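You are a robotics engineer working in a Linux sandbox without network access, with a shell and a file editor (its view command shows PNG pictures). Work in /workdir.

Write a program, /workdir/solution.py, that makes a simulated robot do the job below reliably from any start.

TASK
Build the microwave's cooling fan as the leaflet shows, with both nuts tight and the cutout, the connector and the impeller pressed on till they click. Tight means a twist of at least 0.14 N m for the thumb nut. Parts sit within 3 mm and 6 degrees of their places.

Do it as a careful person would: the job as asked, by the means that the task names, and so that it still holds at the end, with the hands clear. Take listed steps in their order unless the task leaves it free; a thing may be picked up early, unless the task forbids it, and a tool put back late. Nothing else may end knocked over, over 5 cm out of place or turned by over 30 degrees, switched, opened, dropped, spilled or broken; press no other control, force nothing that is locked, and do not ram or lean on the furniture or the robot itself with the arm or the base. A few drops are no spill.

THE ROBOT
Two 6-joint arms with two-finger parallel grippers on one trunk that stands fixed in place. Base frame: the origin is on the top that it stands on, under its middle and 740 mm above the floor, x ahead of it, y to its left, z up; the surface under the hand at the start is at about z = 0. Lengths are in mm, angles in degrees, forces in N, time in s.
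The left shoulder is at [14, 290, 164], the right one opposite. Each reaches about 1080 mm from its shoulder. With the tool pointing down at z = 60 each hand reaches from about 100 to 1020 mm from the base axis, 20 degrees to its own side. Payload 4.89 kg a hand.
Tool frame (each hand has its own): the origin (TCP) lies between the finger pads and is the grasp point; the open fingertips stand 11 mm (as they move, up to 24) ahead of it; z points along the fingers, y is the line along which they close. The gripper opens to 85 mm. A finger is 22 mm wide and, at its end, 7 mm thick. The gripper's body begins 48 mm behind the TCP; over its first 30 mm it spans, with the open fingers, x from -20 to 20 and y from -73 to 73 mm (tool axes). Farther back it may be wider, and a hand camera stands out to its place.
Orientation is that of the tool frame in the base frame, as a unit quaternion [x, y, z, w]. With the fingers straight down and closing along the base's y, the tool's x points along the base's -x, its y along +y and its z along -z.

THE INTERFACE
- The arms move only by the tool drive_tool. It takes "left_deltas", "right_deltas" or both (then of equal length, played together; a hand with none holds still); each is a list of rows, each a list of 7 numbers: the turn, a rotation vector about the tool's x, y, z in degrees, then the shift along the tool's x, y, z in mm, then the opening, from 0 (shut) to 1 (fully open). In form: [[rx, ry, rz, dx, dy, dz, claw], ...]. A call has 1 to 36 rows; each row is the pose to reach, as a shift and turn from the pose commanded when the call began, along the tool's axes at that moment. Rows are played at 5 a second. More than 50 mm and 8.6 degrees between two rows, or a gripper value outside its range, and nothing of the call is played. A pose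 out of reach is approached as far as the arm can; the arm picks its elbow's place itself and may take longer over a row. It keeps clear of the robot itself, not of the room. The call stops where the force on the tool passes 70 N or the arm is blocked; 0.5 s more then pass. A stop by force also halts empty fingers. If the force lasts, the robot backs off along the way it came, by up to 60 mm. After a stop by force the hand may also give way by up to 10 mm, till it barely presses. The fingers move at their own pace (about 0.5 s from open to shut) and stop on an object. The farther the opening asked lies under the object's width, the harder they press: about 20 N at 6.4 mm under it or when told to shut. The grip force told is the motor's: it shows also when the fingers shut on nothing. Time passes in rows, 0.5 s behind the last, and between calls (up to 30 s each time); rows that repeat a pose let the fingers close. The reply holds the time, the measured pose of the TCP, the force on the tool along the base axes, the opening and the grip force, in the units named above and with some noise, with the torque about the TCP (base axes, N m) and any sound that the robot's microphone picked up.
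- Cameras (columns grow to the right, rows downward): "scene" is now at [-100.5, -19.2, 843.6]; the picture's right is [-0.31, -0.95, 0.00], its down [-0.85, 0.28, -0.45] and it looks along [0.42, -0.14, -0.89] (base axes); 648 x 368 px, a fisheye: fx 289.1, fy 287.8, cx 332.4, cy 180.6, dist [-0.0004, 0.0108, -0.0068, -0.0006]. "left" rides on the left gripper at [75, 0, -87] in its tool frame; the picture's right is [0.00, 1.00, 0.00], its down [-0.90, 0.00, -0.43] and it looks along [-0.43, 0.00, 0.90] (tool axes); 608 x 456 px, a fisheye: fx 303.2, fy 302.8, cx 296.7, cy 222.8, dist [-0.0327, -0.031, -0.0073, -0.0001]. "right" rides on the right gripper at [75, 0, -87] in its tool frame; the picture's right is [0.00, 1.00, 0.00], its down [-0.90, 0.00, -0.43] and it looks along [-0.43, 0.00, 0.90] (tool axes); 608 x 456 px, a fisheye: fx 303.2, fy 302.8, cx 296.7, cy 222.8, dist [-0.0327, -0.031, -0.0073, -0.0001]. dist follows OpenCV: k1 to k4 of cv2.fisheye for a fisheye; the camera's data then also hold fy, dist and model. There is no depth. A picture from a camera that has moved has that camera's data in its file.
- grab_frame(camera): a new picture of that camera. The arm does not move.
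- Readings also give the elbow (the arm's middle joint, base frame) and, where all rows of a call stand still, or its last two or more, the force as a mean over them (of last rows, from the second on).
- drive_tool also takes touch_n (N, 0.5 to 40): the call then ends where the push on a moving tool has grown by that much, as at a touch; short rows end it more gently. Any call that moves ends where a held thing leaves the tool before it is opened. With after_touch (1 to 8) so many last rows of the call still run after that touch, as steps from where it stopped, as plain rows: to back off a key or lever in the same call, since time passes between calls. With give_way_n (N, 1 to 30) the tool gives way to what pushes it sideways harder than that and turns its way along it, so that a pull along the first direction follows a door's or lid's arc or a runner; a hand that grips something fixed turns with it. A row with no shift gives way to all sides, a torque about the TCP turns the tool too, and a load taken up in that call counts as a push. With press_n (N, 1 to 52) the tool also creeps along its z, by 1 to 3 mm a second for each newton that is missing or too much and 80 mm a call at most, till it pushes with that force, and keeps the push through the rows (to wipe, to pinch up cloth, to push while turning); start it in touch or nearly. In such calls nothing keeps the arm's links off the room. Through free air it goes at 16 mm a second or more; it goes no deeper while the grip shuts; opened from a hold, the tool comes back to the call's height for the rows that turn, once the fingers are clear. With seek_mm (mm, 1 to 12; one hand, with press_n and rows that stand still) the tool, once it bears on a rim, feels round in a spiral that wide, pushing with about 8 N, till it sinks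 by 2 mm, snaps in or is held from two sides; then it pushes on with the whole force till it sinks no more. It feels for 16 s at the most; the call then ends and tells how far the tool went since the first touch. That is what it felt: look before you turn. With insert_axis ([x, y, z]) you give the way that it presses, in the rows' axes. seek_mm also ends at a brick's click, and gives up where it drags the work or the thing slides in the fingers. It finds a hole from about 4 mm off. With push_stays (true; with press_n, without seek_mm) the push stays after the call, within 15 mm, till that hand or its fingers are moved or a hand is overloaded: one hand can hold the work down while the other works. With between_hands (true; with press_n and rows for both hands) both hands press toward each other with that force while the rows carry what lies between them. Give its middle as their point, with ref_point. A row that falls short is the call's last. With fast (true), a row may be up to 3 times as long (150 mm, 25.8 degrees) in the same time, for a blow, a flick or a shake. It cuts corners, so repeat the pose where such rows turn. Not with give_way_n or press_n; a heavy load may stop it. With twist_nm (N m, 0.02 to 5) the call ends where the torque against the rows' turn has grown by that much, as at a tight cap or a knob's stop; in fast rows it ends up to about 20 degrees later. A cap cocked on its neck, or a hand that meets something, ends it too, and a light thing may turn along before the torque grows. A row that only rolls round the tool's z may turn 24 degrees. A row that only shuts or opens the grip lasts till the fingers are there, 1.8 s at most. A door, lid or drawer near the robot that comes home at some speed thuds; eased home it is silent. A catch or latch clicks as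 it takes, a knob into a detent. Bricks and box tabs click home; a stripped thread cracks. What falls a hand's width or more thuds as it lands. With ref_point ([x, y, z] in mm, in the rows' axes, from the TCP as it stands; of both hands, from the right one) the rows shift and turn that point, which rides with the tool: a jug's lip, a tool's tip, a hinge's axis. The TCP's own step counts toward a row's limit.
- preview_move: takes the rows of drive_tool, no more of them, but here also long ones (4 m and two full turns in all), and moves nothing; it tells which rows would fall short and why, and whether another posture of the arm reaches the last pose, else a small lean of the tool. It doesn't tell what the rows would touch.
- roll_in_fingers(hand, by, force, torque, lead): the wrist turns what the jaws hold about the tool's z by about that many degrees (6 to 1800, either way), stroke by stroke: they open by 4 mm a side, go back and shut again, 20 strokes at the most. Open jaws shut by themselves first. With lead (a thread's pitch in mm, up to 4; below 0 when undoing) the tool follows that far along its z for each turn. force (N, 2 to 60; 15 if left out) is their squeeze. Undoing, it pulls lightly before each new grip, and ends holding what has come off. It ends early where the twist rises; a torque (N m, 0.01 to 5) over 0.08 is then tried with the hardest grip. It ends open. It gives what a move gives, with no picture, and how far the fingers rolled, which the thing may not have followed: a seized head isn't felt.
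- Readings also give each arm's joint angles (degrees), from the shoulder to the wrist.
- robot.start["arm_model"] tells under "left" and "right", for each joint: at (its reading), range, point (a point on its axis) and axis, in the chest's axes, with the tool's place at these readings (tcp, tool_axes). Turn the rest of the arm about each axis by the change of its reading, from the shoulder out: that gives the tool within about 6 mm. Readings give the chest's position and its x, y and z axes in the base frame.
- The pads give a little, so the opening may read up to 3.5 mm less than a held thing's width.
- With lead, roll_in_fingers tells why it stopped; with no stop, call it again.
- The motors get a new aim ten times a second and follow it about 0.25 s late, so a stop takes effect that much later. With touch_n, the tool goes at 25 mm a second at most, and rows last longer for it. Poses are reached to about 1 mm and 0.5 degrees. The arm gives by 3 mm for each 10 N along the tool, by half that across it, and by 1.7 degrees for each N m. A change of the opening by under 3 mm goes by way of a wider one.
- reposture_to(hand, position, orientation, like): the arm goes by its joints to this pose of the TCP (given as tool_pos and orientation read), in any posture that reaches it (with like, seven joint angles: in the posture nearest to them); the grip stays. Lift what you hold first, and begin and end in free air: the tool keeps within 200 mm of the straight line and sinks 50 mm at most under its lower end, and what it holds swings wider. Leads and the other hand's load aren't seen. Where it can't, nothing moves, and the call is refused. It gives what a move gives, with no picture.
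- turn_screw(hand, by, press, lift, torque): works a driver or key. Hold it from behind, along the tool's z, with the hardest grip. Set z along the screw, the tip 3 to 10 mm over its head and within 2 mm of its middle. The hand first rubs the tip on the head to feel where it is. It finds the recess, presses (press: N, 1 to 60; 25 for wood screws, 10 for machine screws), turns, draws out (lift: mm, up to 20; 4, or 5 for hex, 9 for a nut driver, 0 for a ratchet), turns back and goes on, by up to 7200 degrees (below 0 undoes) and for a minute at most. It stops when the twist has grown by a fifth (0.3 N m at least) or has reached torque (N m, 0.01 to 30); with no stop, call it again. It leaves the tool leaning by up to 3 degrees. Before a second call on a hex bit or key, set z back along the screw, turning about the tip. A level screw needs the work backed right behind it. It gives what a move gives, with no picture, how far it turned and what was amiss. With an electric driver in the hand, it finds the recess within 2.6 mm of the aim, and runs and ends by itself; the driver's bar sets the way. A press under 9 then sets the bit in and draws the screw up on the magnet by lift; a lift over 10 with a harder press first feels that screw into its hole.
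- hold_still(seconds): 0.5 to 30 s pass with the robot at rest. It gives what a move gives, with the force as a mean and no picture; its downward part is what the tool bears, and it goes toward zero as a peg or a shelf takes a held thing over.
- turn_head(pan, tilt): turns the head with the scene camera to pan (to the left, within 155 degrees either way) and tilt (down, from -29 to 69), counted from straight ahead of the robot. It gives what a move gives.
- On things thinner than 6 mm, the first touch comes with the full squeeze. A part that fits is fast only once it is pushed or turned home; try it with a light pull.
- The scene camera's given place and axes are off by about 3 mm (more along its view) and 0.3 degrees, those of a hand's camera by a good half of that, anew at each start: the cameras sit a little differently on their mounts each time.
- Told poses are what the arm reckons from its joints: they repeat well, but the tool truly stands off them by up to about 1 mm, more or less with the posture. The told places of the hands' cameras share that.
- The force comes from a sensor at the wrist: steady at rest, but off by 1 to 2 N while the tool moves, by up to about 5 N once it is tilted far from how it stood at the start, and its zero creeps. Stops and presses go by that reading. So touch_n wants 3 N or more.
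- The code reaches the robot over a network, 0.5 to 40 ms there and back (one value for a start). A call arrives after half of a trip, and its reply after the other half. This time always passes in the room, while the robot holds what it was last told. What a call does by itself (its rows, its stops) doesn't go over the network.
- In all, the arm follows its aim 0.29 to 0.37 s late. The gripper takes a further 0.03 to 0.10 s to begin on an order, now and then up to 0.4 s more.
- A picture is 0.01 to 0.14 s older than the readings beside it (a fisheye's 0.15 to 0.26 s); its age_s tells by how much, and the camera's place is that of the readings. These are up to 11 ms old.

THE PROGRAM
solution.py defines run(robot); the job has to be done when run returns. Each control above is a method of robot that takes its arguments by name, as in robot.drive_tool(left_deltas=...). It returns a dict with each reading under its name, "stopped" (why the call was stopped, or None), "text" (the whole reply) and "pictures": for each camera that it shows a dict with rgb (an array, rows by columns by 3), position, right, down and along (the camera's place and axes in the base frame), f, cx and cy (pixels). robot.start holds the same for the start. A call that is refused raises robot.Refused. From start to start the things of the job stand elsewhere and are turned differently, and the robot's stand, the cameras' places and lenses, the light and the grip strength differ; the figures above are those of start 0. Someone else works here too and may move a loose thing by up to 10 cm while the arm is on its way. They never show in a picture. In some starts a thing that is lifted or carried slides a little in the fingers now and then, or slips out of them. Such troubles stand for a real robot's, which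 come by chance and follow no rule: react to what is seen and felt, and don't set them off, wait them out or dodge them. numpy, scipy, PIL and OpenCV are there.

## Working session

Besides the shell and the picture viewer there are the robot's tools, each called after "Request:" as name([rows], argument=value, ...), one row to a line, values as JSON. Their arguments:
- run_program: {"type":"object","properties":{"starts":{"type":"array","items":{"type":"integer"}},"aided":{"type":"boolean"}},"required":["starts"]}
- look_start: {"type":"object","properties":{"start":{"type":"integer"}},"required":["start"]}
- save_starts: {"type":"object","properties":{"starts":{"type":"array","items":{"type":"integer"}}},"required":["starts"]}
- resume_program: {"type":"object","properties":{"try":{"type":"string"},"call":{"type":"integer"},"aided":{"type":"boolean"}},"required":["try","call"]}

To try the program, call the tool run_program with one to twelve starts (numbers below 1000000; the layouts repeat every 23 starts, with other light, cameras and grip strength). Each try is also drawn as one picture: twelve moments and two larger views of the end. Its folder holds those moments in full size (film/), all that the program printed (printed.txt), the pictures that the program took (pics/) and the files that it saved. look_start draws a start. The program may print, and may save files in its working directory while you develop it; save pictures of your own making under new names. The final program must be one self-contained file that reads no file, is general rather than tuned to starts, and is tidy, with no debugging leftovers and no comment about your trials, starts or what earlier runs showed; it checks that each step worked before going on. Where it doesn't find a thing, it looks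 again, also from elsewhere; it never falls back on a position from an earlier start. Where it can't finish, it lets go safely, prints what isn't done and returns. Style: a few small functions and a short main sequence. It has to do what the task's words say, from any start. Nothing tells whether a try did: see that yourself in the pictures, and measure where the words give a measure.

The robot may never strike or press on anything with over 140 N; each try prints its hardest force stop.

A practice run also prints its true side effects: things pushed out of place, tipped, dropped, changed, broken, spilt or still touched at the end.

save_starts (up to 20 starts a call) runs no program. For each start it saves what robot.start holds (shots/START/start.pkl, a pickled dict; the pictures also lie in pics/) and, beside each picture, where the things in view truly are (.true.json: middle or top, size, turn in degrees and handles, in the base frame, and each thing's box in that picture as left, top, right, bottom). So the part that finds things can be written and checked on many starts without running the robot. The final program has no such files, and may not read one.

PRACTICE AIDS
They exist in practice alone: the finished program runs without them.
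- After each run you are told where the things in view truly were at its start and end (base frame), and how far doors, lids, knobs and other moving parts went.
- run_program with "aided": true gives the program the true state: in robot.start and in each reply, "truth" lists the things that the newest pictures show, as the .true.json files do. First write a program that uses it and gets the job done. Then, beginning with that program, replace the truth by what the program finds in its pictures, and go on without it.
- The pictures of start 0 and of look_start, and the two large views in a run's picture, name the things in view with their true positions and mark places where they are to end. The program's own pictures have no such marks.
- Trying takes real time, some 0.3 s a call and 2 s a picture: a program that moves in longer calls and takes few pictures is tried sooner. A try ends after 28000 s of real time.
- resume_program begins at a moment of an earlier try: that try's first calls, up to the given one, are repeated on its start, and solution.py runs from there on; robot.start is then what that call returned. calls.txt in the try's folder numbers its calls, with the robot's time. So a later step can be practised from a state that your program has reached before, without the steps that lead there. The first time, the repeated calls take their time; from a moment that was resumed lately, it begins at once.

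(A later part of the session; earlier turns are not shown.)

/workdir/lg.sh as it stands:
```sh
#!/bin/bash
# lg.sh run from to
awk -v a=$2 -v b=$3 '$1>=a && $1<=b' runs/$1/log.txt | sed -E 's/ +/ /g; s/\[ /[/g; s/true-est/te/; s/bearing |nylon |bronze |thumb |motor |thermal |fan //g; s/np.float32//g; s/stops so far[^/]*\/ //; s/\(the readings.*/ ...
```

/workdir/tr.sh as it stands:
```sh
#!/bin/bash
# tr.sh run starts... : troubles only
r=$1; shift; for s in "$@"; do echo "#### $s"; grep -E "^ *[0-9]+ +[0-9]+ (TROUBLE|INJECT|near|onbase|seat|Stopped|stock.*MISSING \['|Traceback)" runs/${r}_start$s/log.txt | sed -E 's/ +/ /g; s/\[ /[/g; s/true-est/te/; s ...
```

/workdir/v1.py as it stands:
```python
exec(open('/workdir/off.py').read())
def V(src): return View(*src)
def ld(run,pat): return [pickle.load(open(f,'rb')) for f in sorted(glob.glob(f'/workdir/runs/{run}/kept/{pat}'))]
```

Request:
run_program(starts=[115,118,120,125,126,130,131,132,134,137], aided=true)

```text
start 115: the program ran to its end; ended at 981 s after 536 calls; force stops 0; side effects: none; picture: runs/036_start115/film.png
truly, at the start (base frame, mm): stator middle [335.0, 60.0, 26.0], turned -101.0 degrees; rotor middle [374.0, 297.0, 38.0], turned 46.0 degrees; bearing bridge middle [135.0, -17.0, 4.0], turned 115.0 degrees; bronze bush middle [250.0, 320.0, 6.0], turned -70.0 degrees; bearing bridge middle [170.0, 198.0, 4.0], turned 7.0 degrees; bronze bush middle [188.0, 252.0, 6.0], turned -122.0 degrees; nylon spacer middle [423.0, -122.0, 6.0], turned 108.0 degrees; nylon spacer middle [454.0, -164.0, 6.0], turned -110.0 degrees; nylon spacer middle [287.0, 343.0, 6.0], turned 120.0 degrees; nylon spacer middle [401.0, -3.0, 6.0], turned 42.0 degrees; fan shroud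 middle [281.0, -512.0, 52.0], turned 162.0 degrees; thumb nut middle [193.0, -261.0, 8.0], turned 102.0 degrees; thumb nut middle [303.0, -208.0, 8.0], turned -16.0 degrees; thermal cutout middle [408.0, -317.0, 9.0], turned -118.0 degrees; motor connector middle [408.0, -43.0, 9.0], turned -140.0 degrees; impeller middle [301.0, -343.0, 30.0], turned -107.0 degrees
truly, at the end (base frame, mm): stator middle [313.0, -71.0, 50.0], turned -90.0 degrees; rotor middle [295.0, -70.0, 60.0], turned 33.0 degrees; bearing bridge middle [295.0, -70.0, 72.0], turned 90.0 degrees; bronze bush middle [295.0, -70.0, 77.0], turned -128.0 degrees; fan shroud middle [289.0, -70.0, 72.0], turned -90.0 degrees; thumb nut middle [295.0, -100.0, 83.0], turned -5.0 degrees; motor connector middle [336.0, -82.0, 73.0], turned -90.0 degrees; impeller middle [295.0, -72.0, 106.0], turned -72.0 degrees

start 118: the program ran to its end; ended at 1022 s after 574 calls; force stops 0; side effects: none; picture: runs/036_start118/film.png
truly, at the start (base frame, mm): stator middle [306.0, 209.0, 19.0], turned 137.0 degrees; rotor middle [419.0, 119.0, 48.0], turned 169.0 degrees; bearing bridge middle [113.0, 284.0, 4.0], turned 85.0 degrees; bearing bridge middle [182.0, 244.0, 4.0], turned 127.0 degrees; bronze bush middle [534.0, 268.0, 6.0], turned -70.0 degrees; nylon spacer middle [146.0, 5.0, 6.0], turned -89.0 degrees; nylon spacer middle [406.0, -20.0, 6.0], turned 9.0 degrees; nylon spacer middle [207.0, 63.0, 6.0], turned -19.0 degrees; nylon spacer middle [406.0, 237.0, 6.0], turned -143.0 degrees; fan shroud middle [190.0, -587.0, 52.0], turned 83.0 degrees; thumb nut middle [273.0, -269.0, 8.0], turned 63.0 degrees; thermal cutout middle [139.0, -302.0, 9.0],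 turned -1.0 degrees; motor connector middle [415.0, -162.0, 9.0], turned -102.0 degrees; impeller middle [441.0, -449.0, 20.0], turned 10.0 degrees; leaflet middle [609.0, -116.0, 133.0], turned -90.0 degrees; motor rest middle [392.0, 102.0, 13.0], turned -88.0 degrees
truly, at the end (base frame, mm): stator middle [312.0, -120.0, 50.0], turned -90.0 degrees; rotor middle [295.0, -121.0, 60.0], turned 164.0 degrees; bearing bridge middle [295.0, -120.0, 72.0], turned 90.0 degrees; bronze bush middle [295.0, -120.0, 77.0], turned -64.0 degrees; nylon spacer middle [294.0, -90.0, 62.0], turned 20.0 degrees; nylon spacer middle [295.0, -150.0, 62.0], turned -146.0 degrees; fan shroud middle [298.0, -126.0, 72.0], turned 30.0 degrees; thumb nut middle [295.0, -150.0, 83.0], turned -115.0 degrees; thumb nut middle [295.0, -90.0, 83.0], turned 29.0 degrees; thermal cutout middle [336.0, -108.0, 73.0], turned -90.0 degrees; impeller middle [297.0, -121.0, 106.0], turned 0.0 degrees

start 120: the program ran to its end; ended at 982 s after 558 calls; force stops 0; side effects: none; picture: runs/036_start120/film.png
truly, at the start (base frame, mm): stator middle [177.0, -76.0, 24.0], turned 151.0 degrees; rotor middle [246.0, 313.0, 38.0], turned 144.0 degrees; bearing bridge middle [256.0, 63.0, 4.0], turned -138.0 degrees; bronze bush middle [465.0, 238.0, 6.0], turned -155.0 degrees; bronze bush middle [187.0, 38.0, 6.0], turned 176.0 degrees; nylon spacer middle [225.0, 207.0, 6.0], turned 20.0 degrees; nylon spacer middle [118.0, 163.0, 6.0], turned 132.0 degrees; fan shroud middle [416.0, -567.0, 52.0], turned 94.0 degrees; thumb nut middle [267.0, -408.0, 8.0], turned 167.0 degrees; thermal cutout middle [130.0, -313.0, 9.0], turned 159.0 degrees; motor connector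 middle [373.0, -323.0, 9.0], turned 56.0 degrees; impeller middle [423.0, -398.0, 20.0], turned 145.0 degrees; leaflet middle [630.0, -121.0, 133.0], turned -85.0 degrees; motor rest middle [388.0, 115.0, 13.0], turned -90.0 degrees; motor lead middle [389.0, -258.0, 5.0]; peg stand middle [325.0, -395.0, 11.0], turned -90.0 degrees
truly, at the end (base frame, mm): stator middle [313.0, -120.0, 50.0], turned -90.0 degrees; rotor middle [295.0, -120.0, 60.0], turned -138.0 degrees; bearing bridge middle [295.0, -120.0, 24.0], turned -90.0 degrees; bronze bush middle [295.0, -120.0, 77.0], turned -163.0 degrees; bearing bridge middle [295.0, -120.0, 72.0], turned 90.0 degrees; fan shroud middle [298.0, -115.0, 72.0], turned 150.0 degrees; thumb nut middle [295.0, -90.0, 83.0], turned -146.0 degrees; thermal cutout middle [336.0, -109.0, 73.0], turned 89.0 degrees; motor connector middle [336.0, -132.0, 73.0], turned -90.0 degrees; impeller middle [293.0, -119.0, 106.0], turned 144.0 degrees

start 125: the program ran to its end; ended at 892 s after 508 calls; force stops 0; side effects: none; picture: runs/036_start125/film.png
truly, at the start (base frame, mm): stator middle [347.0, 118.0, 28.0], turned 136.0 degrees; rotor middle [233.0, 354.0, 15.0], turned 58.0 degrees; bearing bridge middle [146.0, 15.0, 4.0], turned -69.0 degrees; bronze bush middle [244.0, 100.0, 6.0], turned -71.0 degrees; bearing bridge middle [476.0, 81.0, 4.0], turned -169.0 degrees; bronze bush middle [212.0, 147.0, 6.0], turned 137.0 degrees; nylon spacer middle [402.0, 13.0, 6.0], turned -61.0 degrees; nylon spacer middle [148.0, 87.0, 6.0], turned 130.0 degrees; nylon spacer middle [499.0, 169.0, 6.0], turned 148.0 degrees; nylon spacer middle [440.0, 379.0, 6.0], turned 79.0 degrees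; fan shroud middle [280.0, -482.0, 52.0], turned 54.0 degrees; thumb nut middle [155.0, -225.0, 8.0], turned -114.0 degrees; thumb nut middle [250.0, -186.0, 8.0], turned 72.0 degrees; thermal cutout middle [437.0, -63.0, 9.0], turned -18.0 degrees; motor connector middle [446.0, -11.0, 9.0], turned -78.0 degrees; impeller middle [441.0, -260.0, 20.0], turned -110.0 degrees
truly, at the end (base frame, mm): stator middle [312.0, -20.0, 50.0], turned -89.0 degrees; rotor middle [295.0, -20.0, 60.0], turned -65.0 degrees; bearing bridge middle [295.0, -20.0, 24.0], turned -90.0 degrees; bronze bush middle [295.0, -20.0, 77.0], turned -60.0 degrees; bearing bridge middle [295.0, -20.0, 72.0], turned 90.0 degrees; fan shroud middle [298.0, -15.0, 72.0], turned 150.0 degrees; thumb nut middle [295.0, -50.0, 83.0], turned 170.0 degrees; thumb nut middle [295.0, 10.0, 83.0], turned 36.0 degrees; thermal cutout middle [336.0, -9.0, 73.0], turned 89.0 degrees; motor connector middle [336.0, -32.0, 73.0], turned -90.0 degrees; impeller middle [296.0, -22.0, 106.0], turned -72.0 degrees

start 126: the program ran to its end; ended at 1312 s after 700 calls; force stops 0; side effects: none; picture: runs/036_start126/film.png
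truly, at the start (base frame, mm): stator middle [176.0, -31.0, 25.0], turned 109.0 degrees; rotor middle [241.0, 242.0, 38.0], turned -94.0 degrees; bearing bridge middle [42.0, 211.0, 4.0], turned 40.0 degrees; bronze bush middle [222.0, 319.0, 6.0], turned -159.0 degrees; bearing bridge middle [133.0, 24.0, 4.0], turned -97.0 degrees; bronze bush middle [132.0, 301.0, 6.0], turned 13.0 degrees; nylon spacer middle [307.0, 14.0, 6.0], turned -8.0 degrees; nylon spacer middle [409.0, -86.0, 6.0], turned 127.0 degrees; nylon spacer middle [259.0, 95.0, 6.0], turned 23.0 degrees; fan shroud middle [195.0, -549.0, 52.0], turned 35.0 degrees; thumb nut middle [144.0, -183.0, 8.0], turned -143.0 degrees; thumb nut middle [172.0, -323.0, 8.0], turned -104.0 degrees; motor connector middle [282.0, -248.0, 9.0], turned 93.0 degrees; impeller middle [391.0, -99.0, 21.0], turned 158.0 degrees; leaflet middle [638.0, -173.0, 133.0], turned -98.0 degrees; motor rest middle [388.0, 115.0, 13.0], turned -90.0 degrees
truly, at the end (base frame, mm): stator middle [313.0, -120.0, 50.0], turned -90.0 degrees; rotor middle [295.0, -121.0, 60.0], turned -95.0 degrees; bearing bridge middle [294.0, -120.0, 72.0], turned -90.0 degrees; bronze bush middle [295.0, -120.0, 77.0], turned 61.0 degrees; nylon spacer middle [295.0, -150.0, 62.0], turned 40.0 degrees; nylon spacer middle [295.0, -90.0, 62.0], turned 28.0 degrees; fan shroud middle [298.0, -126.0, 72.0], turned 30.0 degrees; thumb nut middle [295.0, -90.0, 83.0], turned 141.0 degrees; thumb nut middle [295.0, -150.0, 83.0], turned 92.0 degrees; thermal cutout middle [336.0, -109.0, 73.0], turned -90.0 degrees; motor connector middle [336.0, -132.0, 73.0], turned -90.0 degrees; impeller middle [293.0, -119.0, 106.0], turned 143.0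 degrees

start 130: the program ran to its end; ended at 1236 s after 700 calls; force stops 0; side effects: none; picture: runs/036_start130/film.png
truly, at the start (base frame, mm): stator middle [194.0, -98.0, 18.0], turned 23.0 degrees; rotor middle [275.0, 118.0, 38.0], turned 157.0 degrees; bearing bridge middle [429.0, -187.0, 4.0], turned 159.0 degrees; bronze bush middle [289.0, 30.0, 6.0], turned 136.0 degrees; bearing bridge middle [197.0, 229.0, 4.0], turned -43.0 degrees; nylon spacer middle [502.0, -51.0, 6.0], turned -42.0 degrees; nylon spacer middle [269.0, -39.0, 6.0], turned 172.0 degrees; fan shroud middle [161.0, -673.0, 52.0], turned -25.0 degrees; thumb nut middle [187.0, -39.0, 8.0], turned 72.0 degrees; thumb nut middle [234.0, -386.0, 8.0], turned -32.0 degrees; thermal cutout middle [411.0, -285.0, 9.0], turned -78.0 degrees; motor connector middle [463.0, -136.0, 9.0], turned 165.0 degrees; impeller middle [429.0, -596.0, 20.0], turned -160.0 degrees; peg stand middle [325.0, -495.0, 11.0], turned -90.0 degrees; leaflet middle [647.0, -206.0, 133.0], turned -95.0 degrees; motor rest middle [388.0, 15.0, 13.0], turned -90.0 degrees
truly, at the end (base frame, mm): stator middle [313.0, -220.0, 50.0], turned -89.0 degrees; bronze bush middle [295.0, -220.0, 77.0], turned -46.0 degrees; fan shroud middle [298.0, -225.0, 72.0], turned 30.0 degrees; impeller middle [294.0, -221.0, 106.0], turned -144.0 degrees

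start 131: the program ran to its end; ended at 1024 s after 596 calls; force stops 0; side effects: none; picture: runs/036_start131/film.png
truly, at the start (base frame, mm): stator middle [325.0, 1.0, 29.0], turned 2.0 degrees; rotor middle [153.0, 247.0, 38.0], turned 29.0 degrees; bearing bridge middle [228.0, 46.0, 4.0], turned 72.0 degrees; bronze bush middle [415.0, -13.0, 6.0], turned 81.0 degrees; bearing bridge middle [89.0, 43.0, 4.0], turned 94.0 degrees; bronze bush middle [165.0, 215.0, 6.0], turned -46.0 degrees; nylon spacer middle [178.0, -70.0, 6.0], turned 176.0 degrees; nylon spacer middle [432.0, -174.0, 6.0], turned -133.0 degrees; nylon spacer middle [151.0, -140.0, 6.0], turned 32.0 degrees; nylon spacer middle [244.0, 258.0, 6.0], turned 33.0 degrees; fan shroud middle [204.0, -591.0, 52.0], turned 70.0 degrees; thumb nut middle [119.0, -87.0, 8.0], turned 130.0 degrees; thumb nut middle [133.0, -295.0, 8.0], turned 160.0 degrees; thermal cutout middle [171.0, -397.0, 9.0], turned 5.0 degrees; motor connector middle [178.0, -267.0, 9.0], turned -29.0 degrees; impeller middle [404.0, -389.0, 20.0], turned -19.0 degrees
truly, at the end (base frame, mm): stator middle [312.0, -120.0, 50.0], turned -90.0 degrees; rotor middle [295.0, -120.0, 60.0], turned 34.0 degrees; bearing bridge middle [295.0, -120.0, 72.0], turned 90.0 degrees; bronze bush middle [295.0, -120.0, 77.0], turned 51.0 degrees; fan shroud middle [298.0, -125.0, 72.0], turned 30.0 degrees; thumb nut middle [295.0, -90.0, 83.0], turned 77.0 degrees; thumb nut middle [295.0, -150.0, 83.0], turned 14.0 degrees; thermal cutout middle [336.0, -108.0, 73.0], turned -90.0 degrees; motor connector middle [335.0, -131.0, 73.0], turned -90.0 degrees; impeller middle [297.0, -120.0, 106.0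], turned 0.0 degrees

start 132: the program ran to its end; ended at 1075 s after 620 calls; force stops 0; side effects: none; picture: runs/036_start132/film.png
truly, at the start (base frame, mm): stator middle [352.0, 148.0, 27.0], turned -67.0 degrees; rotor middle [180.0, 34.0, 38.0], turned -9.0 degrees; bearing bridge middle [104.0, -34.0, 4.0], turned -113.0 degrees; bronze bush middle [515.0, 169.0, 6.0], turned 148.0 degrees; bearing bridge middle [371.0, 352.0, 4.0], turned 152.0 degrees; nylon spacer middle [452.0, 269.0, 6.0], turned 34.0 degrees; nylon spacer middle [266.0, 6.0, 6.0], turned 108.0 degrees; nylon spacer middle [191.0, -14.0, 6.0], turned 104.0 degrees; fan shroud middle [207.0, -588.0, 52.0], turned 154.0 degrees; thumb nut middle [156.0, -160.0, 8.0], turned 147.0 degrees; thumb nut middle [240.0, -290.0, 8.0], turned 72.0 degrees; thermal cutout middle [421.0, -54.0, 9.0], turned -5.0 degrees; motor connector middle [439.0, -92.0, 9.0], turned 104.0 degrees; impeller middle [326.0, -419.0, 30.0], turned -81.0 degrees; leaflet middle [597.0, -140.0, 133.0], turned -94.0 degrees; motor lead middle [399.0, -172.0, 18.0]
truly, at the end (base frame, mm): stator middle [312.0, -120.0, 50.0], turned -91.0 degrees; rotor middle [295.0, -120.0, 60.0], turned -9.0 degrees; bearing bridge middle [295.0, -120.0, 72.0], turned -90.0 degrees; bronze bush middle [295.0, -120.0, 77.0], turned 128.0 degrees; nylon spacer middle [295.0, -150.0, 62.0], turned 24.0 degrees; nylon spacer middle [294.0, -90.0, 62.0], turned 160.0 degrees; fan shroud middle [298.0, -114.0, 72.0], turned 150.0 degrees; thumb nut middle [295.0, -90.0, 83.0], turned 104.0 degrees; thumb nut middle [295.0, -150.0, 83.0], turned 8.0 degrees; thermal cutout middle [336.0, -109.0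, 73.0], turned 90.0 degrees; impeller middle [296.0, -122.0, 106.0], turned -72.0 degrees

start 134: the program ran to its end; ended at 826 s after 411 calls; force stops 0; side effects: none; picture: runs/036_start134/film.png
truly, at the start (base frame, mm): stator middle [286.0, 269.0, 17.0], turned -48.0 degrees; rotor middle [168.0, 345.0, 38.0], turned 81.0 degrees; bearing bridge middle [250.0, 42.0, 4.0], turned -53.0 degrees; bronze bush middle [140.0, -121.0, 6.0], turned -71.0 degrees; bearing bridge middle [165.0, 59.0, 4.0], turned 88.0 degrees; bronze bush middle [197.0, 306.0, 6.0], turned -29.0 degrees; nylon spacer middle [265.0, -260.0, 6.0], turned 73.0 degrees; nylon spacer middle [499.0, -4.0, 6.0], turned -7.0 degrees; nylon spacer middle [191.0, 184.0, 6.0], turned -178.0 degrees; nylon spacer middle [218.0, 348.0, 6.0], turned 93.0 degrees; fan shroud middle [248.0, -594.0, 52.0], turned 124.0 degrees; thumb nut middle [60.0, -315.0, 8.0], turned 25.0 degrees; thumb nut middle [271.0, -308.0, 8.0], turned -12.0 degrees; thermal cutout middle [192.0, -441.0, 9.0], turned 149.0 degrees; motor connector middle [457.0, -179.0, 9.0], turned 170.0 degrees; impeller middle [391.0, -381.0, 20.0], turned 179.0 degrees
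truly, at the end (base frame, mm): stator middle [313.0, -120.0, 50.0], turned -90.0 degrees; rotor middle [116.0, 342.0, 15.0], turned -42.0 degrees; bearing bridge middle [250.0, 42.0, 4.0], turned -53.0 degrees; bearing bridge middle [295.0, -120.0, 24.0], turned 90.0 degrees; bronze bush middle [197.0, 306.0, 6.0], turned -29.0 degrees; nylon spacer middle [295.0, -90.0, 34.0], turned 9.0 degrees; nylon spacer middle [191.0, 184.0, 6.0], turned -178.0 degrees; nylon spacer middle [218.0, 348.0, 6.0], turned 93.0 degrees; fan shroud middle [248.0, -594.0, 52.0], turned 124.0 degrees; thumb nut middle [60.0, -315.0, 8.0], turned 25.0 degrees; thumb nut middle [271.0, -308.0, 8.0], turned -12.0 degrees; thermal cutout middle [192.0, -441.0, 9.0], turned 149.0 degrees; motor connector middle [457.0, -179.0, 9.0], turned 170.0 degrees; impeller middle [391.0, -381.0, 20.0], turned 179.0 degrees
Stopped: a rotor cannot be reached. Not done: the rotor, the upper left spacer, the upper right spacer, the upper bridge, the upper bush, the left thumb nut, the right thumb nut, the connector, the cutout, the impeller, the shroud.

start 137: the program ran to its end; ended at 1002 s after 571 calls; force stops 0; side effects: none; picture: runs/036_start137/film.png
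truly, at the start (base frame, mm): stator middle [220.0, 60.0, 17.0], turned -166.0 degrees; rotor middle [235.0, 375.0, 38.0], turned -115.0 degrees; bearing bridge middle [507.0, 130.0, 4.0], turned -93.0 degrees; bronze bush middle [238.0, 200.0, 6.0], turned -92.0 degrees; bearing bridge middle [429.0, -116.0, 4.0], turned -55.0 degrees; bronze bush middle [164.0, 237.0, 6.0], turned 150.0 degrees; nylon spacer middle [330.0, 269.0, 6.0], turned 129.0 degrees; nylon spacer middle [295.0, 46.0, 6.0], turned -93.0 degrees; nylon spacer middle [446.0, -28.0, 6.0], turned 160.0 degrees; fan shroud middle [134.0, -595.0, 52.0], turned 84.0 degrees; thumb nut middle [398.0, -317.0, 8.0], turned -84.0 degrees; thumb nut middle [418.0, -201.0, 8.0], turned -142.0 degrees; thermal cutout middle [342.0, -267.0, 9.0], turned 66.0 degrees; motor connector middle [373.0, -323.0, 9.0], turned 30.0 degrees; impeller middle [382.0, -509.0, 20.0], turned 10.0 degrees; leaflet middle [603.0, -216.0, 133.0], turned -95.0 degrees
truly, at the end (base frame, mm): stator middle [312.0, -120.0, 50.0], turned -90.0 degrees; rotor middle [295.0, -120.0, 60.0], turned -110.0 degrees; bearing bridge middle [294.0, -120.0, 72.0], turned -90.0 degrees; bearing bridge middle [295.0, -120.0, 24.0], turned -90.0 degrees; bronze bush middle [295.0, -120.0, 77.0], turned 154.0 degrees; nylon spacer middle [295.0, -90.0, 62.0], turned 128.0 degrees; fan shroud middle [298.0, -125.0, 72.0], turned 30.0 degrees; thermal cutout middle [336.0, -109.0, 73.0], turned 90.0 degrees; impeller middle [295.0, -118.0, 106.0], turned 72.0 degrees
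```

```bash
cd /workdir; ./tr.sh 036 115 118 120 125 126 130 131 132 134 137 | head -90
```

```text
#### 115
#### 118
 72 158 TROUBLE a bridge is not where it was
 82 173 near [182. 244. 4.] [('bridge', '[252.8 300.2 -0. ] y-139 t0.0', 1.42, 'te [0.2 -0.2 0. ] tilt 0 dyaw 0')] TRUTH []
#### 120
#### 125
#### 126
 129 271 TROUBLE the lower bridge does not go on
 646 1164 near [295. -119. 72.] [] TRUTH [([293.0, -123.0, 72.0], 0)]
 658 1215 onbase 79s shroud [('shroud', '[291.1 -115.8 20. ] y115 t0.2', 1.28, 'te [-0.4 -1.7 0. ] tilt 0 dyaw 0')] TRUTH [([293.0, -123.0, 72.0], 0)]
 658 1215 TROUBLE the shroud has come off
#### 130
 95 196 TROUBLE a bush is not where it was
 105 216 near [287. 31. 6.] [('bush', '[307.4 93.8 -0. ] y0 t0.0', 1.59, 'te [1.6 -0.8 0.2] tilt 0')] TRUTH []
 118 241 INJECT 0.4 [337.3 -49.1 43.8] y129 t0.3
 121 245 TROUBLE a bush has slipped from the fingers
 131 258 near [337. -49. 50.] [('bush', '[263.4 -50.8 -0. ] y-0 t0.0', 1.62, 'te [2.6 -0.2 0.2] tilt 0')] TRUTH []
 185 332 TROUBLE a spacer is not where it was
 195 345 near [267. -39. 6.] [('spacer', '[213.8 -31.7 -0. ] y0 t0.0', 1.32, 'te [2.2 0.7 0.2] tilt 90')] TRUTH []
 283 480 TROUBLE the fingers did not get hold of a spacer
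 315 519 TROUBLE a spacer lies otherwise than it seemed
 342 566 near [220. 60. 13.] [('spacer', '[215.5 60.1 0. ] y-0 t0.0', 1.58, 'te [2.5 -0.1 0.2] tilt 180')] TRUTH []
 465 764 INJECT 0.5 [252.3 -111.4 61. ] y43 t0.1
 468 768 TROUBLE a nut has slipped from the fingers
 478 781 near [252. -111. 68.] [('nut', '[250.8 -110.8 -0. ] y-0 t0.0', 1.52, 'te [2.2 -0.2 0.5] tilt 0')] TRUTH []
#### 131
 151 267 INJECT 0.5 [251.8 -113.5 81.1] y73 t0.3
 154 271 TROUBLE a spacer has slipped from the fingers
 164 283 near [252. -113. 87.] [] TRUTH [([252.0, -113.0, 26.0], 0), ([432.0, -174.0, 6.0], 0), ([295.0, -90.0, 34.0], 0)]
 176 307 onbase 1s spacer [('spacer', '[251.1 -113.5 20. ] y-0 t0.0', 1.46, 'te [0.9 0.5 0.2] tilt 0')] TRUTH [([252.0, -113.0, 26.0], 0), ([432.0, -1
 538 939 INJECT 0.4 [391.7 -293.5 49.7] y-13 t0.1
 541 943 TROUBLE a impeller has slipped from the fingers
 551 956 near [392. -294. 70.] [('impeller', '[391.6 -294.1 -0.7] y59 t0.4', 1.62, 'te [1.8 -1.1 0.7] tilt 0 dyaw 18')] TRUTH []
#### 132
 280 471 INJECT 0.5 [180.7 -78.8 58.5] y167 t0.0
 283 475 TROUBLE a bridge has slipped from the fingers
 293 496 near [181. -79. 62.] [('bridge', '[181.7 -79.7 -0. ] y166 t0.0', 1.49, 'te [-0.7 0.7 0. ] tilt 0 dyaw -0')] TRUTH []
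 541 958 INJECT 0.3 [401.8 -66.7 44.9] y-73 t0.2
 544 962 TROUBLE a cutout has slipped from the fingers
 554 976 near [402. -67. 54.] [('cutout', '[401.9 -67.5 -0. ] y109 t0.0', 1.49, 'te [-0.9 0.5 0.1] tilt 0 dyaw -0')] TRUTH []
#### 134
 204 361 TROUBLE a rotor has slipped from the fingers
 214 374 near [181. 214. 82.] [('rotor', '[141.1 370.9 10.9] y-132 t88.7', 1.17, 'te [0.4 -0.7 3.2] tilt 90')] TRUTH []
 214 374 TROUBLE a rotor cannot be reached
 223 396 near [116. 343. 12.] [('rotor', '[140.5 369.3 13.1] y-130 t88.5', 1.25, 'te [0.1 1.7 0.9] tilt 90')] TRUTH []
 223 396 TROUBLE a rotor cannot be reached
 232 414 near [116. 340. 14.] [('rotor', '[140.9 369.4 13.6] y-131 t89.3', 1.29, 'te [-0. 1.3 0.9] tilt 90')] TRUTH []
 232 414 TROUBLE a rotor cannot be reached
 270 478 TROUBLE a rotor cannot be reached
 280 524 near [116. 342. 13.] [('rotor', '[141.7 369.1 14.1] y-133 t88.9', 1.26, 'te [0.1 0.8 0.2] tilt 90')] TRUTH []
 280 524 TROUBLE a rotor cannot be reached
 289 543 near [116. 341. 15.] [('rotor', '[142.8 369.4 15.7] y-133 t90.6', 1.25, 'te [-0.8 0.3 -0.3] tilt 90')] TRUTH []
 289 543 TROUBLE a rotor cannot be reached
 298 563 near [117. 342. 15.] [('rotor', '[140.7 369.2 13.4] y-131 t89.5', 1.26, 'te [0.2 1.4 1.3] tilt 90')] TRUTH []
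 298 563 TROUBLE a rotor cannot be reached
 335 625 TROUBLE a rotor cannot be reached
 345 671 near [116. 341. 15.] [('rotor', '[142.3 369.3 14.4] y-133 t88.9', 1.24, 'te [-0.4 0.6 -0.2] tilt 90')] TRUTH []
#### 137
 97 204 TROUBLE a bush is not where it was
 107 219 near [237. 200. 6.] [('bush', '[152.6 167.4 0. ] y0 t0.0', 1.56, 'te [0.4 -0.4 0.2] tilt 0')] TRUTH []
 218 383 INJECT 0.3 [307. 279.5 41.8] y18 t0.4
 221 387 TROUBLE a rotor has slipped from the fingers
 231 400 near [307. 280. 80.] [('rotor', '[305.9 279.8 -0. ] y-0 t0.0', 1.41, 'te [0.1 -0.8 0. ] tilt 0')] TRUTH []
 344 554 INJECT 0.5 [254.5 97. 60.3] y-60 t0.2
 347 558 TROUBLE a bush has slipped from the fingers
 357 572 near [255. 97. 66.] [('bush', '[254.1 97.4 -0. ] y0 t0.0', 1.55, 'te [0.9 -0.4 0.2] tilt 0')] TRUTH []
```

```bash
cd /workdir && grep -n "===== the rotor" runs/036_start134/log.txt; awk '/===== the rotor/{f=1} f' runs/036_start134/log.txt | cut -c1-220 | head -70
```

```text
48: 190   340 ===== the rotor
 190   340 ===== the rotor
 191   340 plan 0s rotor 28.1 left w 5 18 [172.4 341.9  72.5] y-35 t30.0 | [ 296.1 -116.    94.5] y90 t30.0
 198   350 seen rotor [169.6 344.7  -0. ] y0 t0.0 d [ 0.7  0.4 -0. ] sh 0.62 0.61 true-est [-1.6  0.3  0. ] tilt 0
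 201   356 shut 4.9 [172.6 342.2  72.7] y-35 t30.1
 203   359    > stopped in row 8 (left hand): the held thing left the tool
 204   361 TROUBLE a rotor has slipped from the fingers
 214   374 near [181. 214.  82.] [('rotor', '[141.1 370.9  10.9] y-132 t88.7', 1.17, 'true-est [ 0.4 -0.7  3.2] tilt 90')] TRUTH []
 214   374 plan 0s none
 214   374 plan 0s none
 214   374 plan 0s none
 214   374 TROUBLE a rotor cannot be reached
 223   396 near [116. 343.  12.] [('rotor', '[140.5 369.3  13.1] y-130 t88.5', 1.25, 'true-est [0.1 1.7 0.9] tilt 90')] TRUTH []
 223   396 plan 0s none
 223   396 plan 0s none
 223   396 plan 0s none
 223   396 TROUBLE a rotor cannot be reached
 232   414 near [116. 340.  14.] [('rotor', '[140.9 369.4  13.6] y-131 t89.3', 1.29, 'true-est [-0.   1.3  0.9] tilt 90')] TRUTH []
 232   414 plan 0s none
 232   414 plan 0s none
 232   414 plan 0s none
 232   414 TROUBLE a rotor cannot be reached
 270   478 stock 97s impeller(393,-382,-0,t1|1.58) shroud(244,-599,-1,t0|1.32) bridge(251,41,0,t0|1.48) spacer(219,347,-0,t0|1.61) nut(272,-310,-0,t0|1.60) spacer(192,183,0,t0|1.58) bush(199,305,-0,t0|1.56) cutout(192,-4
 270   478 plan 0s none
 270   478 plan 0s none
 270   478 plan 0s none
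 270   478 TROUBLE a rotor cannot be reached
 280   524 near [116. 342.  13.] [('rotor', '[141.7 369.1  14.1] y-133 t88.9', 1.26, 'true-est [0.1 0.8 0.2] tilt 90')] TRUTH []
 280   524 plan 0s none
 280   524 plan 0s none
 280   524 plan 0s none
 280   524 TROUBLE a rotor cannot be reached
 289   543 near [116. 341.  15.] [('rotor', '[142.8 369.4  15.7] y-133 t90.6', 1.25, 'true-est [-0.8  0.3 -0.3] tilt 90')] TRUTH []
 289   543 plan 0s none
 289   543 plan 0s none
 289   543 plan 0s none
 289   543 TROUBLE a rotor cannot be reached
 298   563 near [117. 342.  15.] [('rotor', '[140.7 369.2  13.4] y-131 t89.5', 1.26, 'true-est [0.2 1.4 1.3] tilt 90')] TRUTH []
 298   563 plan 0s none
 298   563 plan 0s none
 298   563 plan 0s none
 298   563 TROUBLE a rotor cannot be reached
 335   625 stock 80s impeller(394,-382,1,t1|1.56) shroud(244,-599,-0,t0|1.19) bridge(251,40,-0,t0|1.44) rotor(116,341,14,t88|1.22) nut(272,-310,0,t0|1.60) spacer(192,183,-0,t0|1.55) spacer(218,347,-0,t0|1.54) bush(198,30
 335   625 plan 0s none
 335   625 plan 0s none
 335   625 plan 0s none
 335   625 TROUBLE a rotor cannot be reached
 345   671 near [116. 341.  15.] [('rotor', '[142.3 369.3  14.4] y-133 t88.9', 1.24, 'true-est [-0.4  0.6 -0.2] tilt 90')] TRUTH []
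 345   671 plan 0s none
 345   671 plan 0s none
 345   671 plan 0s none
 345   671 TROUBLE a rotor cannot be reached
 354   690 near [116. 341.  15.] [('rotor', '[140.4 369.1  13. ] y-131 t89.4', 1.22, 'true-est [0.3 1.8 1.5] tilt 90')] TRUTH []
 354   690 plan 0s none
 354   690 plan 0s none
 354   690 plan 0s none
 354   690 TROUBLE a rotor cannot be reached
 363   710 near [116. 340.  13.] [('rotor', '[141.1 369.1  13.4] y-132 t89.3', 1.25, 'true-est [0.4 1.1 1.1] tilt 90')] TRUTH []
 363   710 plan 0s none
 363   710 plan 0s none
 363   710 plan 0s none
 363   710 TROUBLE a rotor cannot be reached
 400   771 stock 100s impeller(394,-382,-0,t1|1.57) shroud(244,-599,-0,t0|1.33) bridge(251,41,-0,t0|1.47) spacer(219,347,0,t0|1.61) nut(272,-310,-0,t0|1.60) bush(198,305,-0,t0|1.59) spacer(192,183,0,t0|1.56) cutout(193,-
 400   771 plan 0s none
 400   771 plan 0s none
 400   771 plan 0s none
 400   771 TROUBLE a rotor cannot be reached
 410   817 near [116. 341.  14.] [('rotor', '[141.  368.9  13.1] y-132 t89.9', 1.27, 'true-est [0.5 1.3 1.8] tilt 90')] TRUTH []
 410   817 plan 0s none
 410   817 plan 0s none
 410   817 plan 0s none
```

```bash
cd /workdir && sed -n '198,206p' runs/036_start134/calls.txt | cut -c1-260; ./lg.sh 036_start126 60 150 200 | head -60
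```

```text
198 350.6 s grab_frame
199 351.7 s drive_tool
200 354.7 s drive_tool
201 356.0 s drive_tool
202 357.3 s drive_tool
203 359.3 s drive_tool
204 360.7 s drive_tool
205 361.6 s drive_tool
206 364.7 s drive_tool
 64 117 cal left True 0.68 [294. -119.6 0. ] y0 t0.0 [1.3 1.4 -3.5] [-0.26 -0.01 -0.01]
 64 117 stock 122s impeller(392,-99,2,t16|1.40) stator(164,-35,17,t7|1.48) shroud(191,-544,-0,t0|1.18) bridge(133,24,-0,t0|1.46) bridge(41,211,-0,t0|1.21) rotor(240,242,0,t0|1.44) bush(221,319,-0,t0|1
 64 117 ===== the lower bridge
 66 154 plan 1s impeller 8.3 right w 26 39 [402.7 -99.7 56.3] y15 t4.8 | [420.4 -320. 56.8] y-0 t15.0
 73 164 seen impeller [386.6 -98.9 1.3] y14 t16.3 d [0.3 0.4 -0.6] sh 0.78 0.74 te [-2.5 -0.2 0.9] tilt 17 dyaw 18
 76 169 shut 25.7 [403. -99.6 55.8] y15 t5.0
 81 176 lower [-0.2 -0.1 0. ]
 83 179 setdown impeller [420. -320. 0.] y-0 t0.0
 84 179 plan 0s bridge 16.9 right w 25 38 [133. 24.1 25.6] y83 t0.0 | [294. -119.6 45.6] y90 t0.0
 91 189 seen bridge [133.2 25.8 -0. ] y172 t0.0 d [0.1 1.7 -0. ] sh 0.57 0.67 te [-0.2 -1.8 0. ] tilt 0 dyaw 1
 94 195 shut 24.7 [133.2 26.3 26.1] y82 t0.2
 99 201 sight d [0. 0. 0.] [-0. 0. 0.] sh 0.22 base [-0. 0.2] te [-0.6 1.2 1.4] tilt 29 dyaw -9
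 102 205 lower [-0.8 -1. 57.2]
 103 207 press 7 [0.3 0.4 -6.5] [-0.2, 0.3, 1.5] None
 104 225 > the right went: [2.3, -3.3, -5.5] / stopped in row 3 (right hand): sank
 104 225 press 7 [1.5 -3.7 -29.6] [-0.3, -0.4, 0.3] None
 107 227 sight d [0. 0. 0.] [-0. 0. 0.] sh 0.18 base [0. 0.2] te [-0.7 6.3 4.9] tilt 49 dyaw -17
 110 231 lower [0.2 -0.5 24.2]
 111 232 press 7 [0.7 0.4 -0.5] [1.5, -1.6, 6.6] None
 112 239 > the right went: [2.0, -0.4, -10.4] / stopped in row 3 (right hand): sank
 112 239 press 7 [1.7 -0.2 -10.3] [1.0, -0.1, 0.9] None
 115 241 sight d [0. 0. 0.] [-0. 0. 0.] sh 0.21 base [-0. 0.1] te [-0.7 6.6 6.5] tilt 36 dyaw -20
 116 243 > stopped in row 1 (right hand): touch
 118 245 lower [0.6 0.1 16.6]
 119 247 press 7 [0. 0.1 -0.2] [5.9, -2.2, 7.4] None
 120 255 > the right went: [1.9, -8.4, -1.1]
 120 255 press 7 [1.9 -8.8 -1. ] [-3.3, 1.2, 8.8] None
 123 257 sight d [0. 0. 0.] [-0. 0. 0.] sh 0.21 base [-0. 0.1] te [-0.8 6.6 7.5] tilt 46 dyaw -26
 126 261 lower [0.5 0.2 16.1]
 127 263 press 7 [0.1 0.4 -0.5] [1.5, -0.7, 9.6] None
 128 270 > the right went: [6.8, -7.3, -0.2]
 128 270 press 7 [6.9 -7.3 -0.2] [1.8, 3.8, 7.1] None
 129 271 TROUBLE the lower bridge does not go on
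 133 277 lower [-0.5 0.1 14.7]
 135 280 setdown bridge [460. -200. 0.] y-90 t0.0
 136 280 plan 0s bridge 11.7 right w 25 38 [460. -200. 25.6] y-0 t0.0 | [294. -119.6 45.6] y90 t0.0
 143 289 seen bridge [468. -201.8 -0. ] y-118 t0.0 d [8. -1.8 -0. ] sh 0.61 0.66 te [-0. -1.2 0. ] tilt 0 dyaw 0
 144 289 plan 0s bridge 12.3 right w 25 38 [468. -201.8 25.6] y-28 t0.0 | [294. -119.6 45.6] y-90 t0.0
 150 298 seen bridge [468.1 -202. -0. ] y-118 t0.0 d [0.1 -0.3 -0. ] sh 0.64 0.72 te [-0.1 -1. 0. ] tilt 0 dyaw 0
```

```bash
cd /workdir && awk '/===== the shroud/{f=1} f' runs/036_start126/log.txt | cut -c1-220 | head -40
```

```text
 605  1098 ===== the shroud
 606  1098 plan 0s shroud 13.2 right w 2.5 15.5 [ 250.8 -538.4  121.6] y-85 t15.0 | [ 354.1 -119.2  141.8] y-90 t15.0
 613  1109 seen shroud [ 190.7 -543.8   -0.6] y125 t0.2 d [-0.7 -0.1 -0.2] sh 0.76 0.83 true-est [ 0.8 -0.4  0.6] tilt 0 dyaw 0
 616  1114 shut 4.1 [ 251.  -537.9  121.5] y-85 t15.0
 621  1122 sight d [1.1 0.7 0.4] [-0.3  0.3 -0.6] sh 0.30 base [-0.2 -0.1] true-est [ 8.7 -0.4  0.8] tilt 0 dyaw -7
 624  1130 lower [-0.7  0.1 14.1]
 625  1131 press 7 [ 0.5  0.2 -2.4] [1.4, -1.5, 4.1] None
 626  1134    > the right went: [-0.3, -1.1, -13.5] / stopped in row 3 (right hand): sank
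 626  1134 press 7 [ -0.2  -1.3 -13.3] [0.2, -2.1, 0.4] None
 637  1150 confirm False 0.23 [-0.1 -0.4] true-est [ 3.7 -3.9  0. ] tilt 0 dyaw -5
 646  1164 near [ 295. -119.   72.] [] TRUTH [([293.0, -123.0, 72.0], 0)]
 658  1215 onbase 79s fan shroud [('shroud', '[ 291.1 -115.8   20. ] y115 t0.2', 1.28, 'true-est [-0.4 -1.7  0. ] tilt 0 dyaw 0')] TRUTH [([293.0, -123.0, 72.0], 0)]
 658  1215 TROUBLE the shroud has come off
 659  1215 plan 2s shroud 4.5 right w 2.5 15.5 [265.4 -61.8 139.9] y25 t0.2 | [ 420.  -259.9  119.7] y-0 t0.0
 666  1257 seen shroud [ 290.5 -115.6   19.6] y115 t0.3 d [-0.5  0.2 -0.4] sh 0.64 0.67 true-est [-0.2 -1.9  0.4] tilt 0 dyaw 0
 669  1263 shut 2.4 [265.7 -61.3 139.3] y25 t0.3
 674  1271 lower [ 0.9 -1.1 -0.1]
 676  1274 setdown shroud [ 420. -320.    0.] y90 t0.0
 677  1274 plan 0s shroud 4.5 right w 2.5 15.5 [ 420.  -259.9  119.7] y-0 t0.0 | [263.7 -67.7 139.7] y30 t0.0
 684  1283 seen shroud [ 420.5 -318.7   -0.5] y90 t0.3 d [ 0.5  1.3 -0.5] sh 0.76 0.65 true-est [-0.3 -0.7  0.5] tilt 0 dyaw -0
 687  1288 shut 2.4 [ 419.5 -257.6  119.4] y0 t0.4
 692  1294 sight d [0.2 2.7 0.7] [-0.7  0.5  0.1] sh 0.71 base [ 0.2 -0.2] true-est [-0.6 -1.3  0.3] tilt 1 dyaw -0
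 695  1303 lower [ 0.4 -0.3 -1. ]
 699  1306 confirm True 0.63 [ 0.5 -0.4] true-est [-0.  -1.9 -0. ] tilt 0 dyaw -0
 700  1312 END
```

View /workdir/runs/036_start134/film.png

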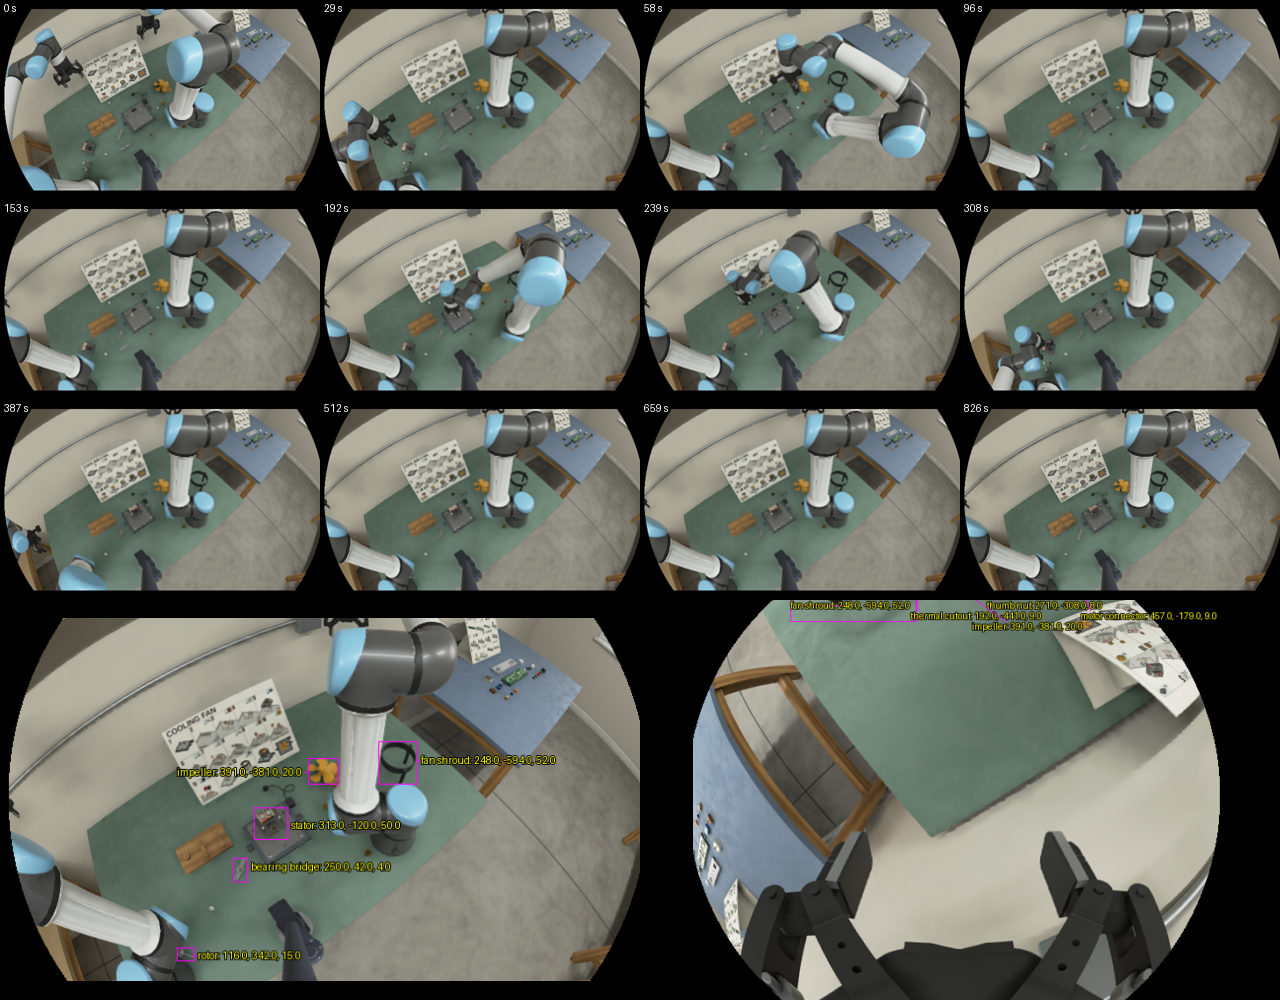

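```bash
cd /workdir && ls runs/036_start126/fits | head -12; ls runs/036_start126/fits | tail -8; ls runs/036_start126/kept | grep held | head -30; cat e22.py; grep -h " sight " runs/03[2-6]_start*/log.txt | head -3
```

```text
001_seen.png
002_seen.png
003_held.png
004_held.png
005_held.png
006_held.png
007_seen.png
008_seen.png
009_held.png
010_put.png
011_seen.png
012_held.png
053_held.png
054_seen.png
055_held.png
056_put.png
057_seen.png
058_seen.png
059_held.png
060_put.png
0099_held.pkl
0107_held.pkl
0115_held.pkl
0123_held.pkl
0158_held.pkl
0182_held.pkl
0206_held.pkl
0229_held.pkl
0252_held.pkl
0276_held.pkl
0300_held.pkl
0323_held.pkl
0346_held.pkl
0387_held.pkl
0411_held.pkl
0481_held.pkl
0531_held.pkl
0572_held.pkl
0600_held.pkl
0621_held.pkl
0692_held.pkl
exec(open('/workdir/v1.py').read())
st=pickle.load(open('shots/0/start.pkl','rb'))
class R: start=st
def state(run,n):
    k,hs,*s,loose,built=pickle.load(open(f'runs/{run}/st_{n}.pkl','rb'))
    b=Bench(R); b.base,b.leaflet,b.covered,b.fixed,b.clutter=s; b.loose,b.built=[[Part(BYNAME[n],T) for n,T in l] for l in (loose,built)]
    return b,k
Bench.use=lambda s,h:h; feasible=lambda p,r:True
if __name__=='__main__':
    b,k=state('030_start20',448); step=STEPS[k]; part=b.parts(step.kind)[0]; print(part.T[:3,3],yaw_of(part.T),b.base[:3,3])
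    seats=[b.base@pose(step.seat)]
    for cl in (True,False):
        room=b.relief(part,cl,seats[0])
        for h in b.hands:
            for p in sorted(plans(h,part,seats,room,True),key=lambda p:p.cost)[:6]: print(cl,h.name,'%.1f'%p.cost,p.opening,ps(p.pick),'|',ps(p.seat@p.hold))
  81   177 sight d [-0.   0.7  0. ] [-0.  -0.4  0.2] sh 0.65 base [-0.   0.2] true-est [0.4 1.  0.1] tilt 0 dyaw 0
 106   215 sight d [-0.4  0.4  0. ] [ 0.   0.2 -0. ] sh 0.64 base [-0.1  0.6] true-est [-0.3 -0.4  0.6] tilt 1
 129   243 sight d [-0.3  0.1 -0. ] [-0.  -0.2  0. ] sh 0.58 base [-0.2  0.1] true-est [-0.2  0.4  0.4] tilt 0
```

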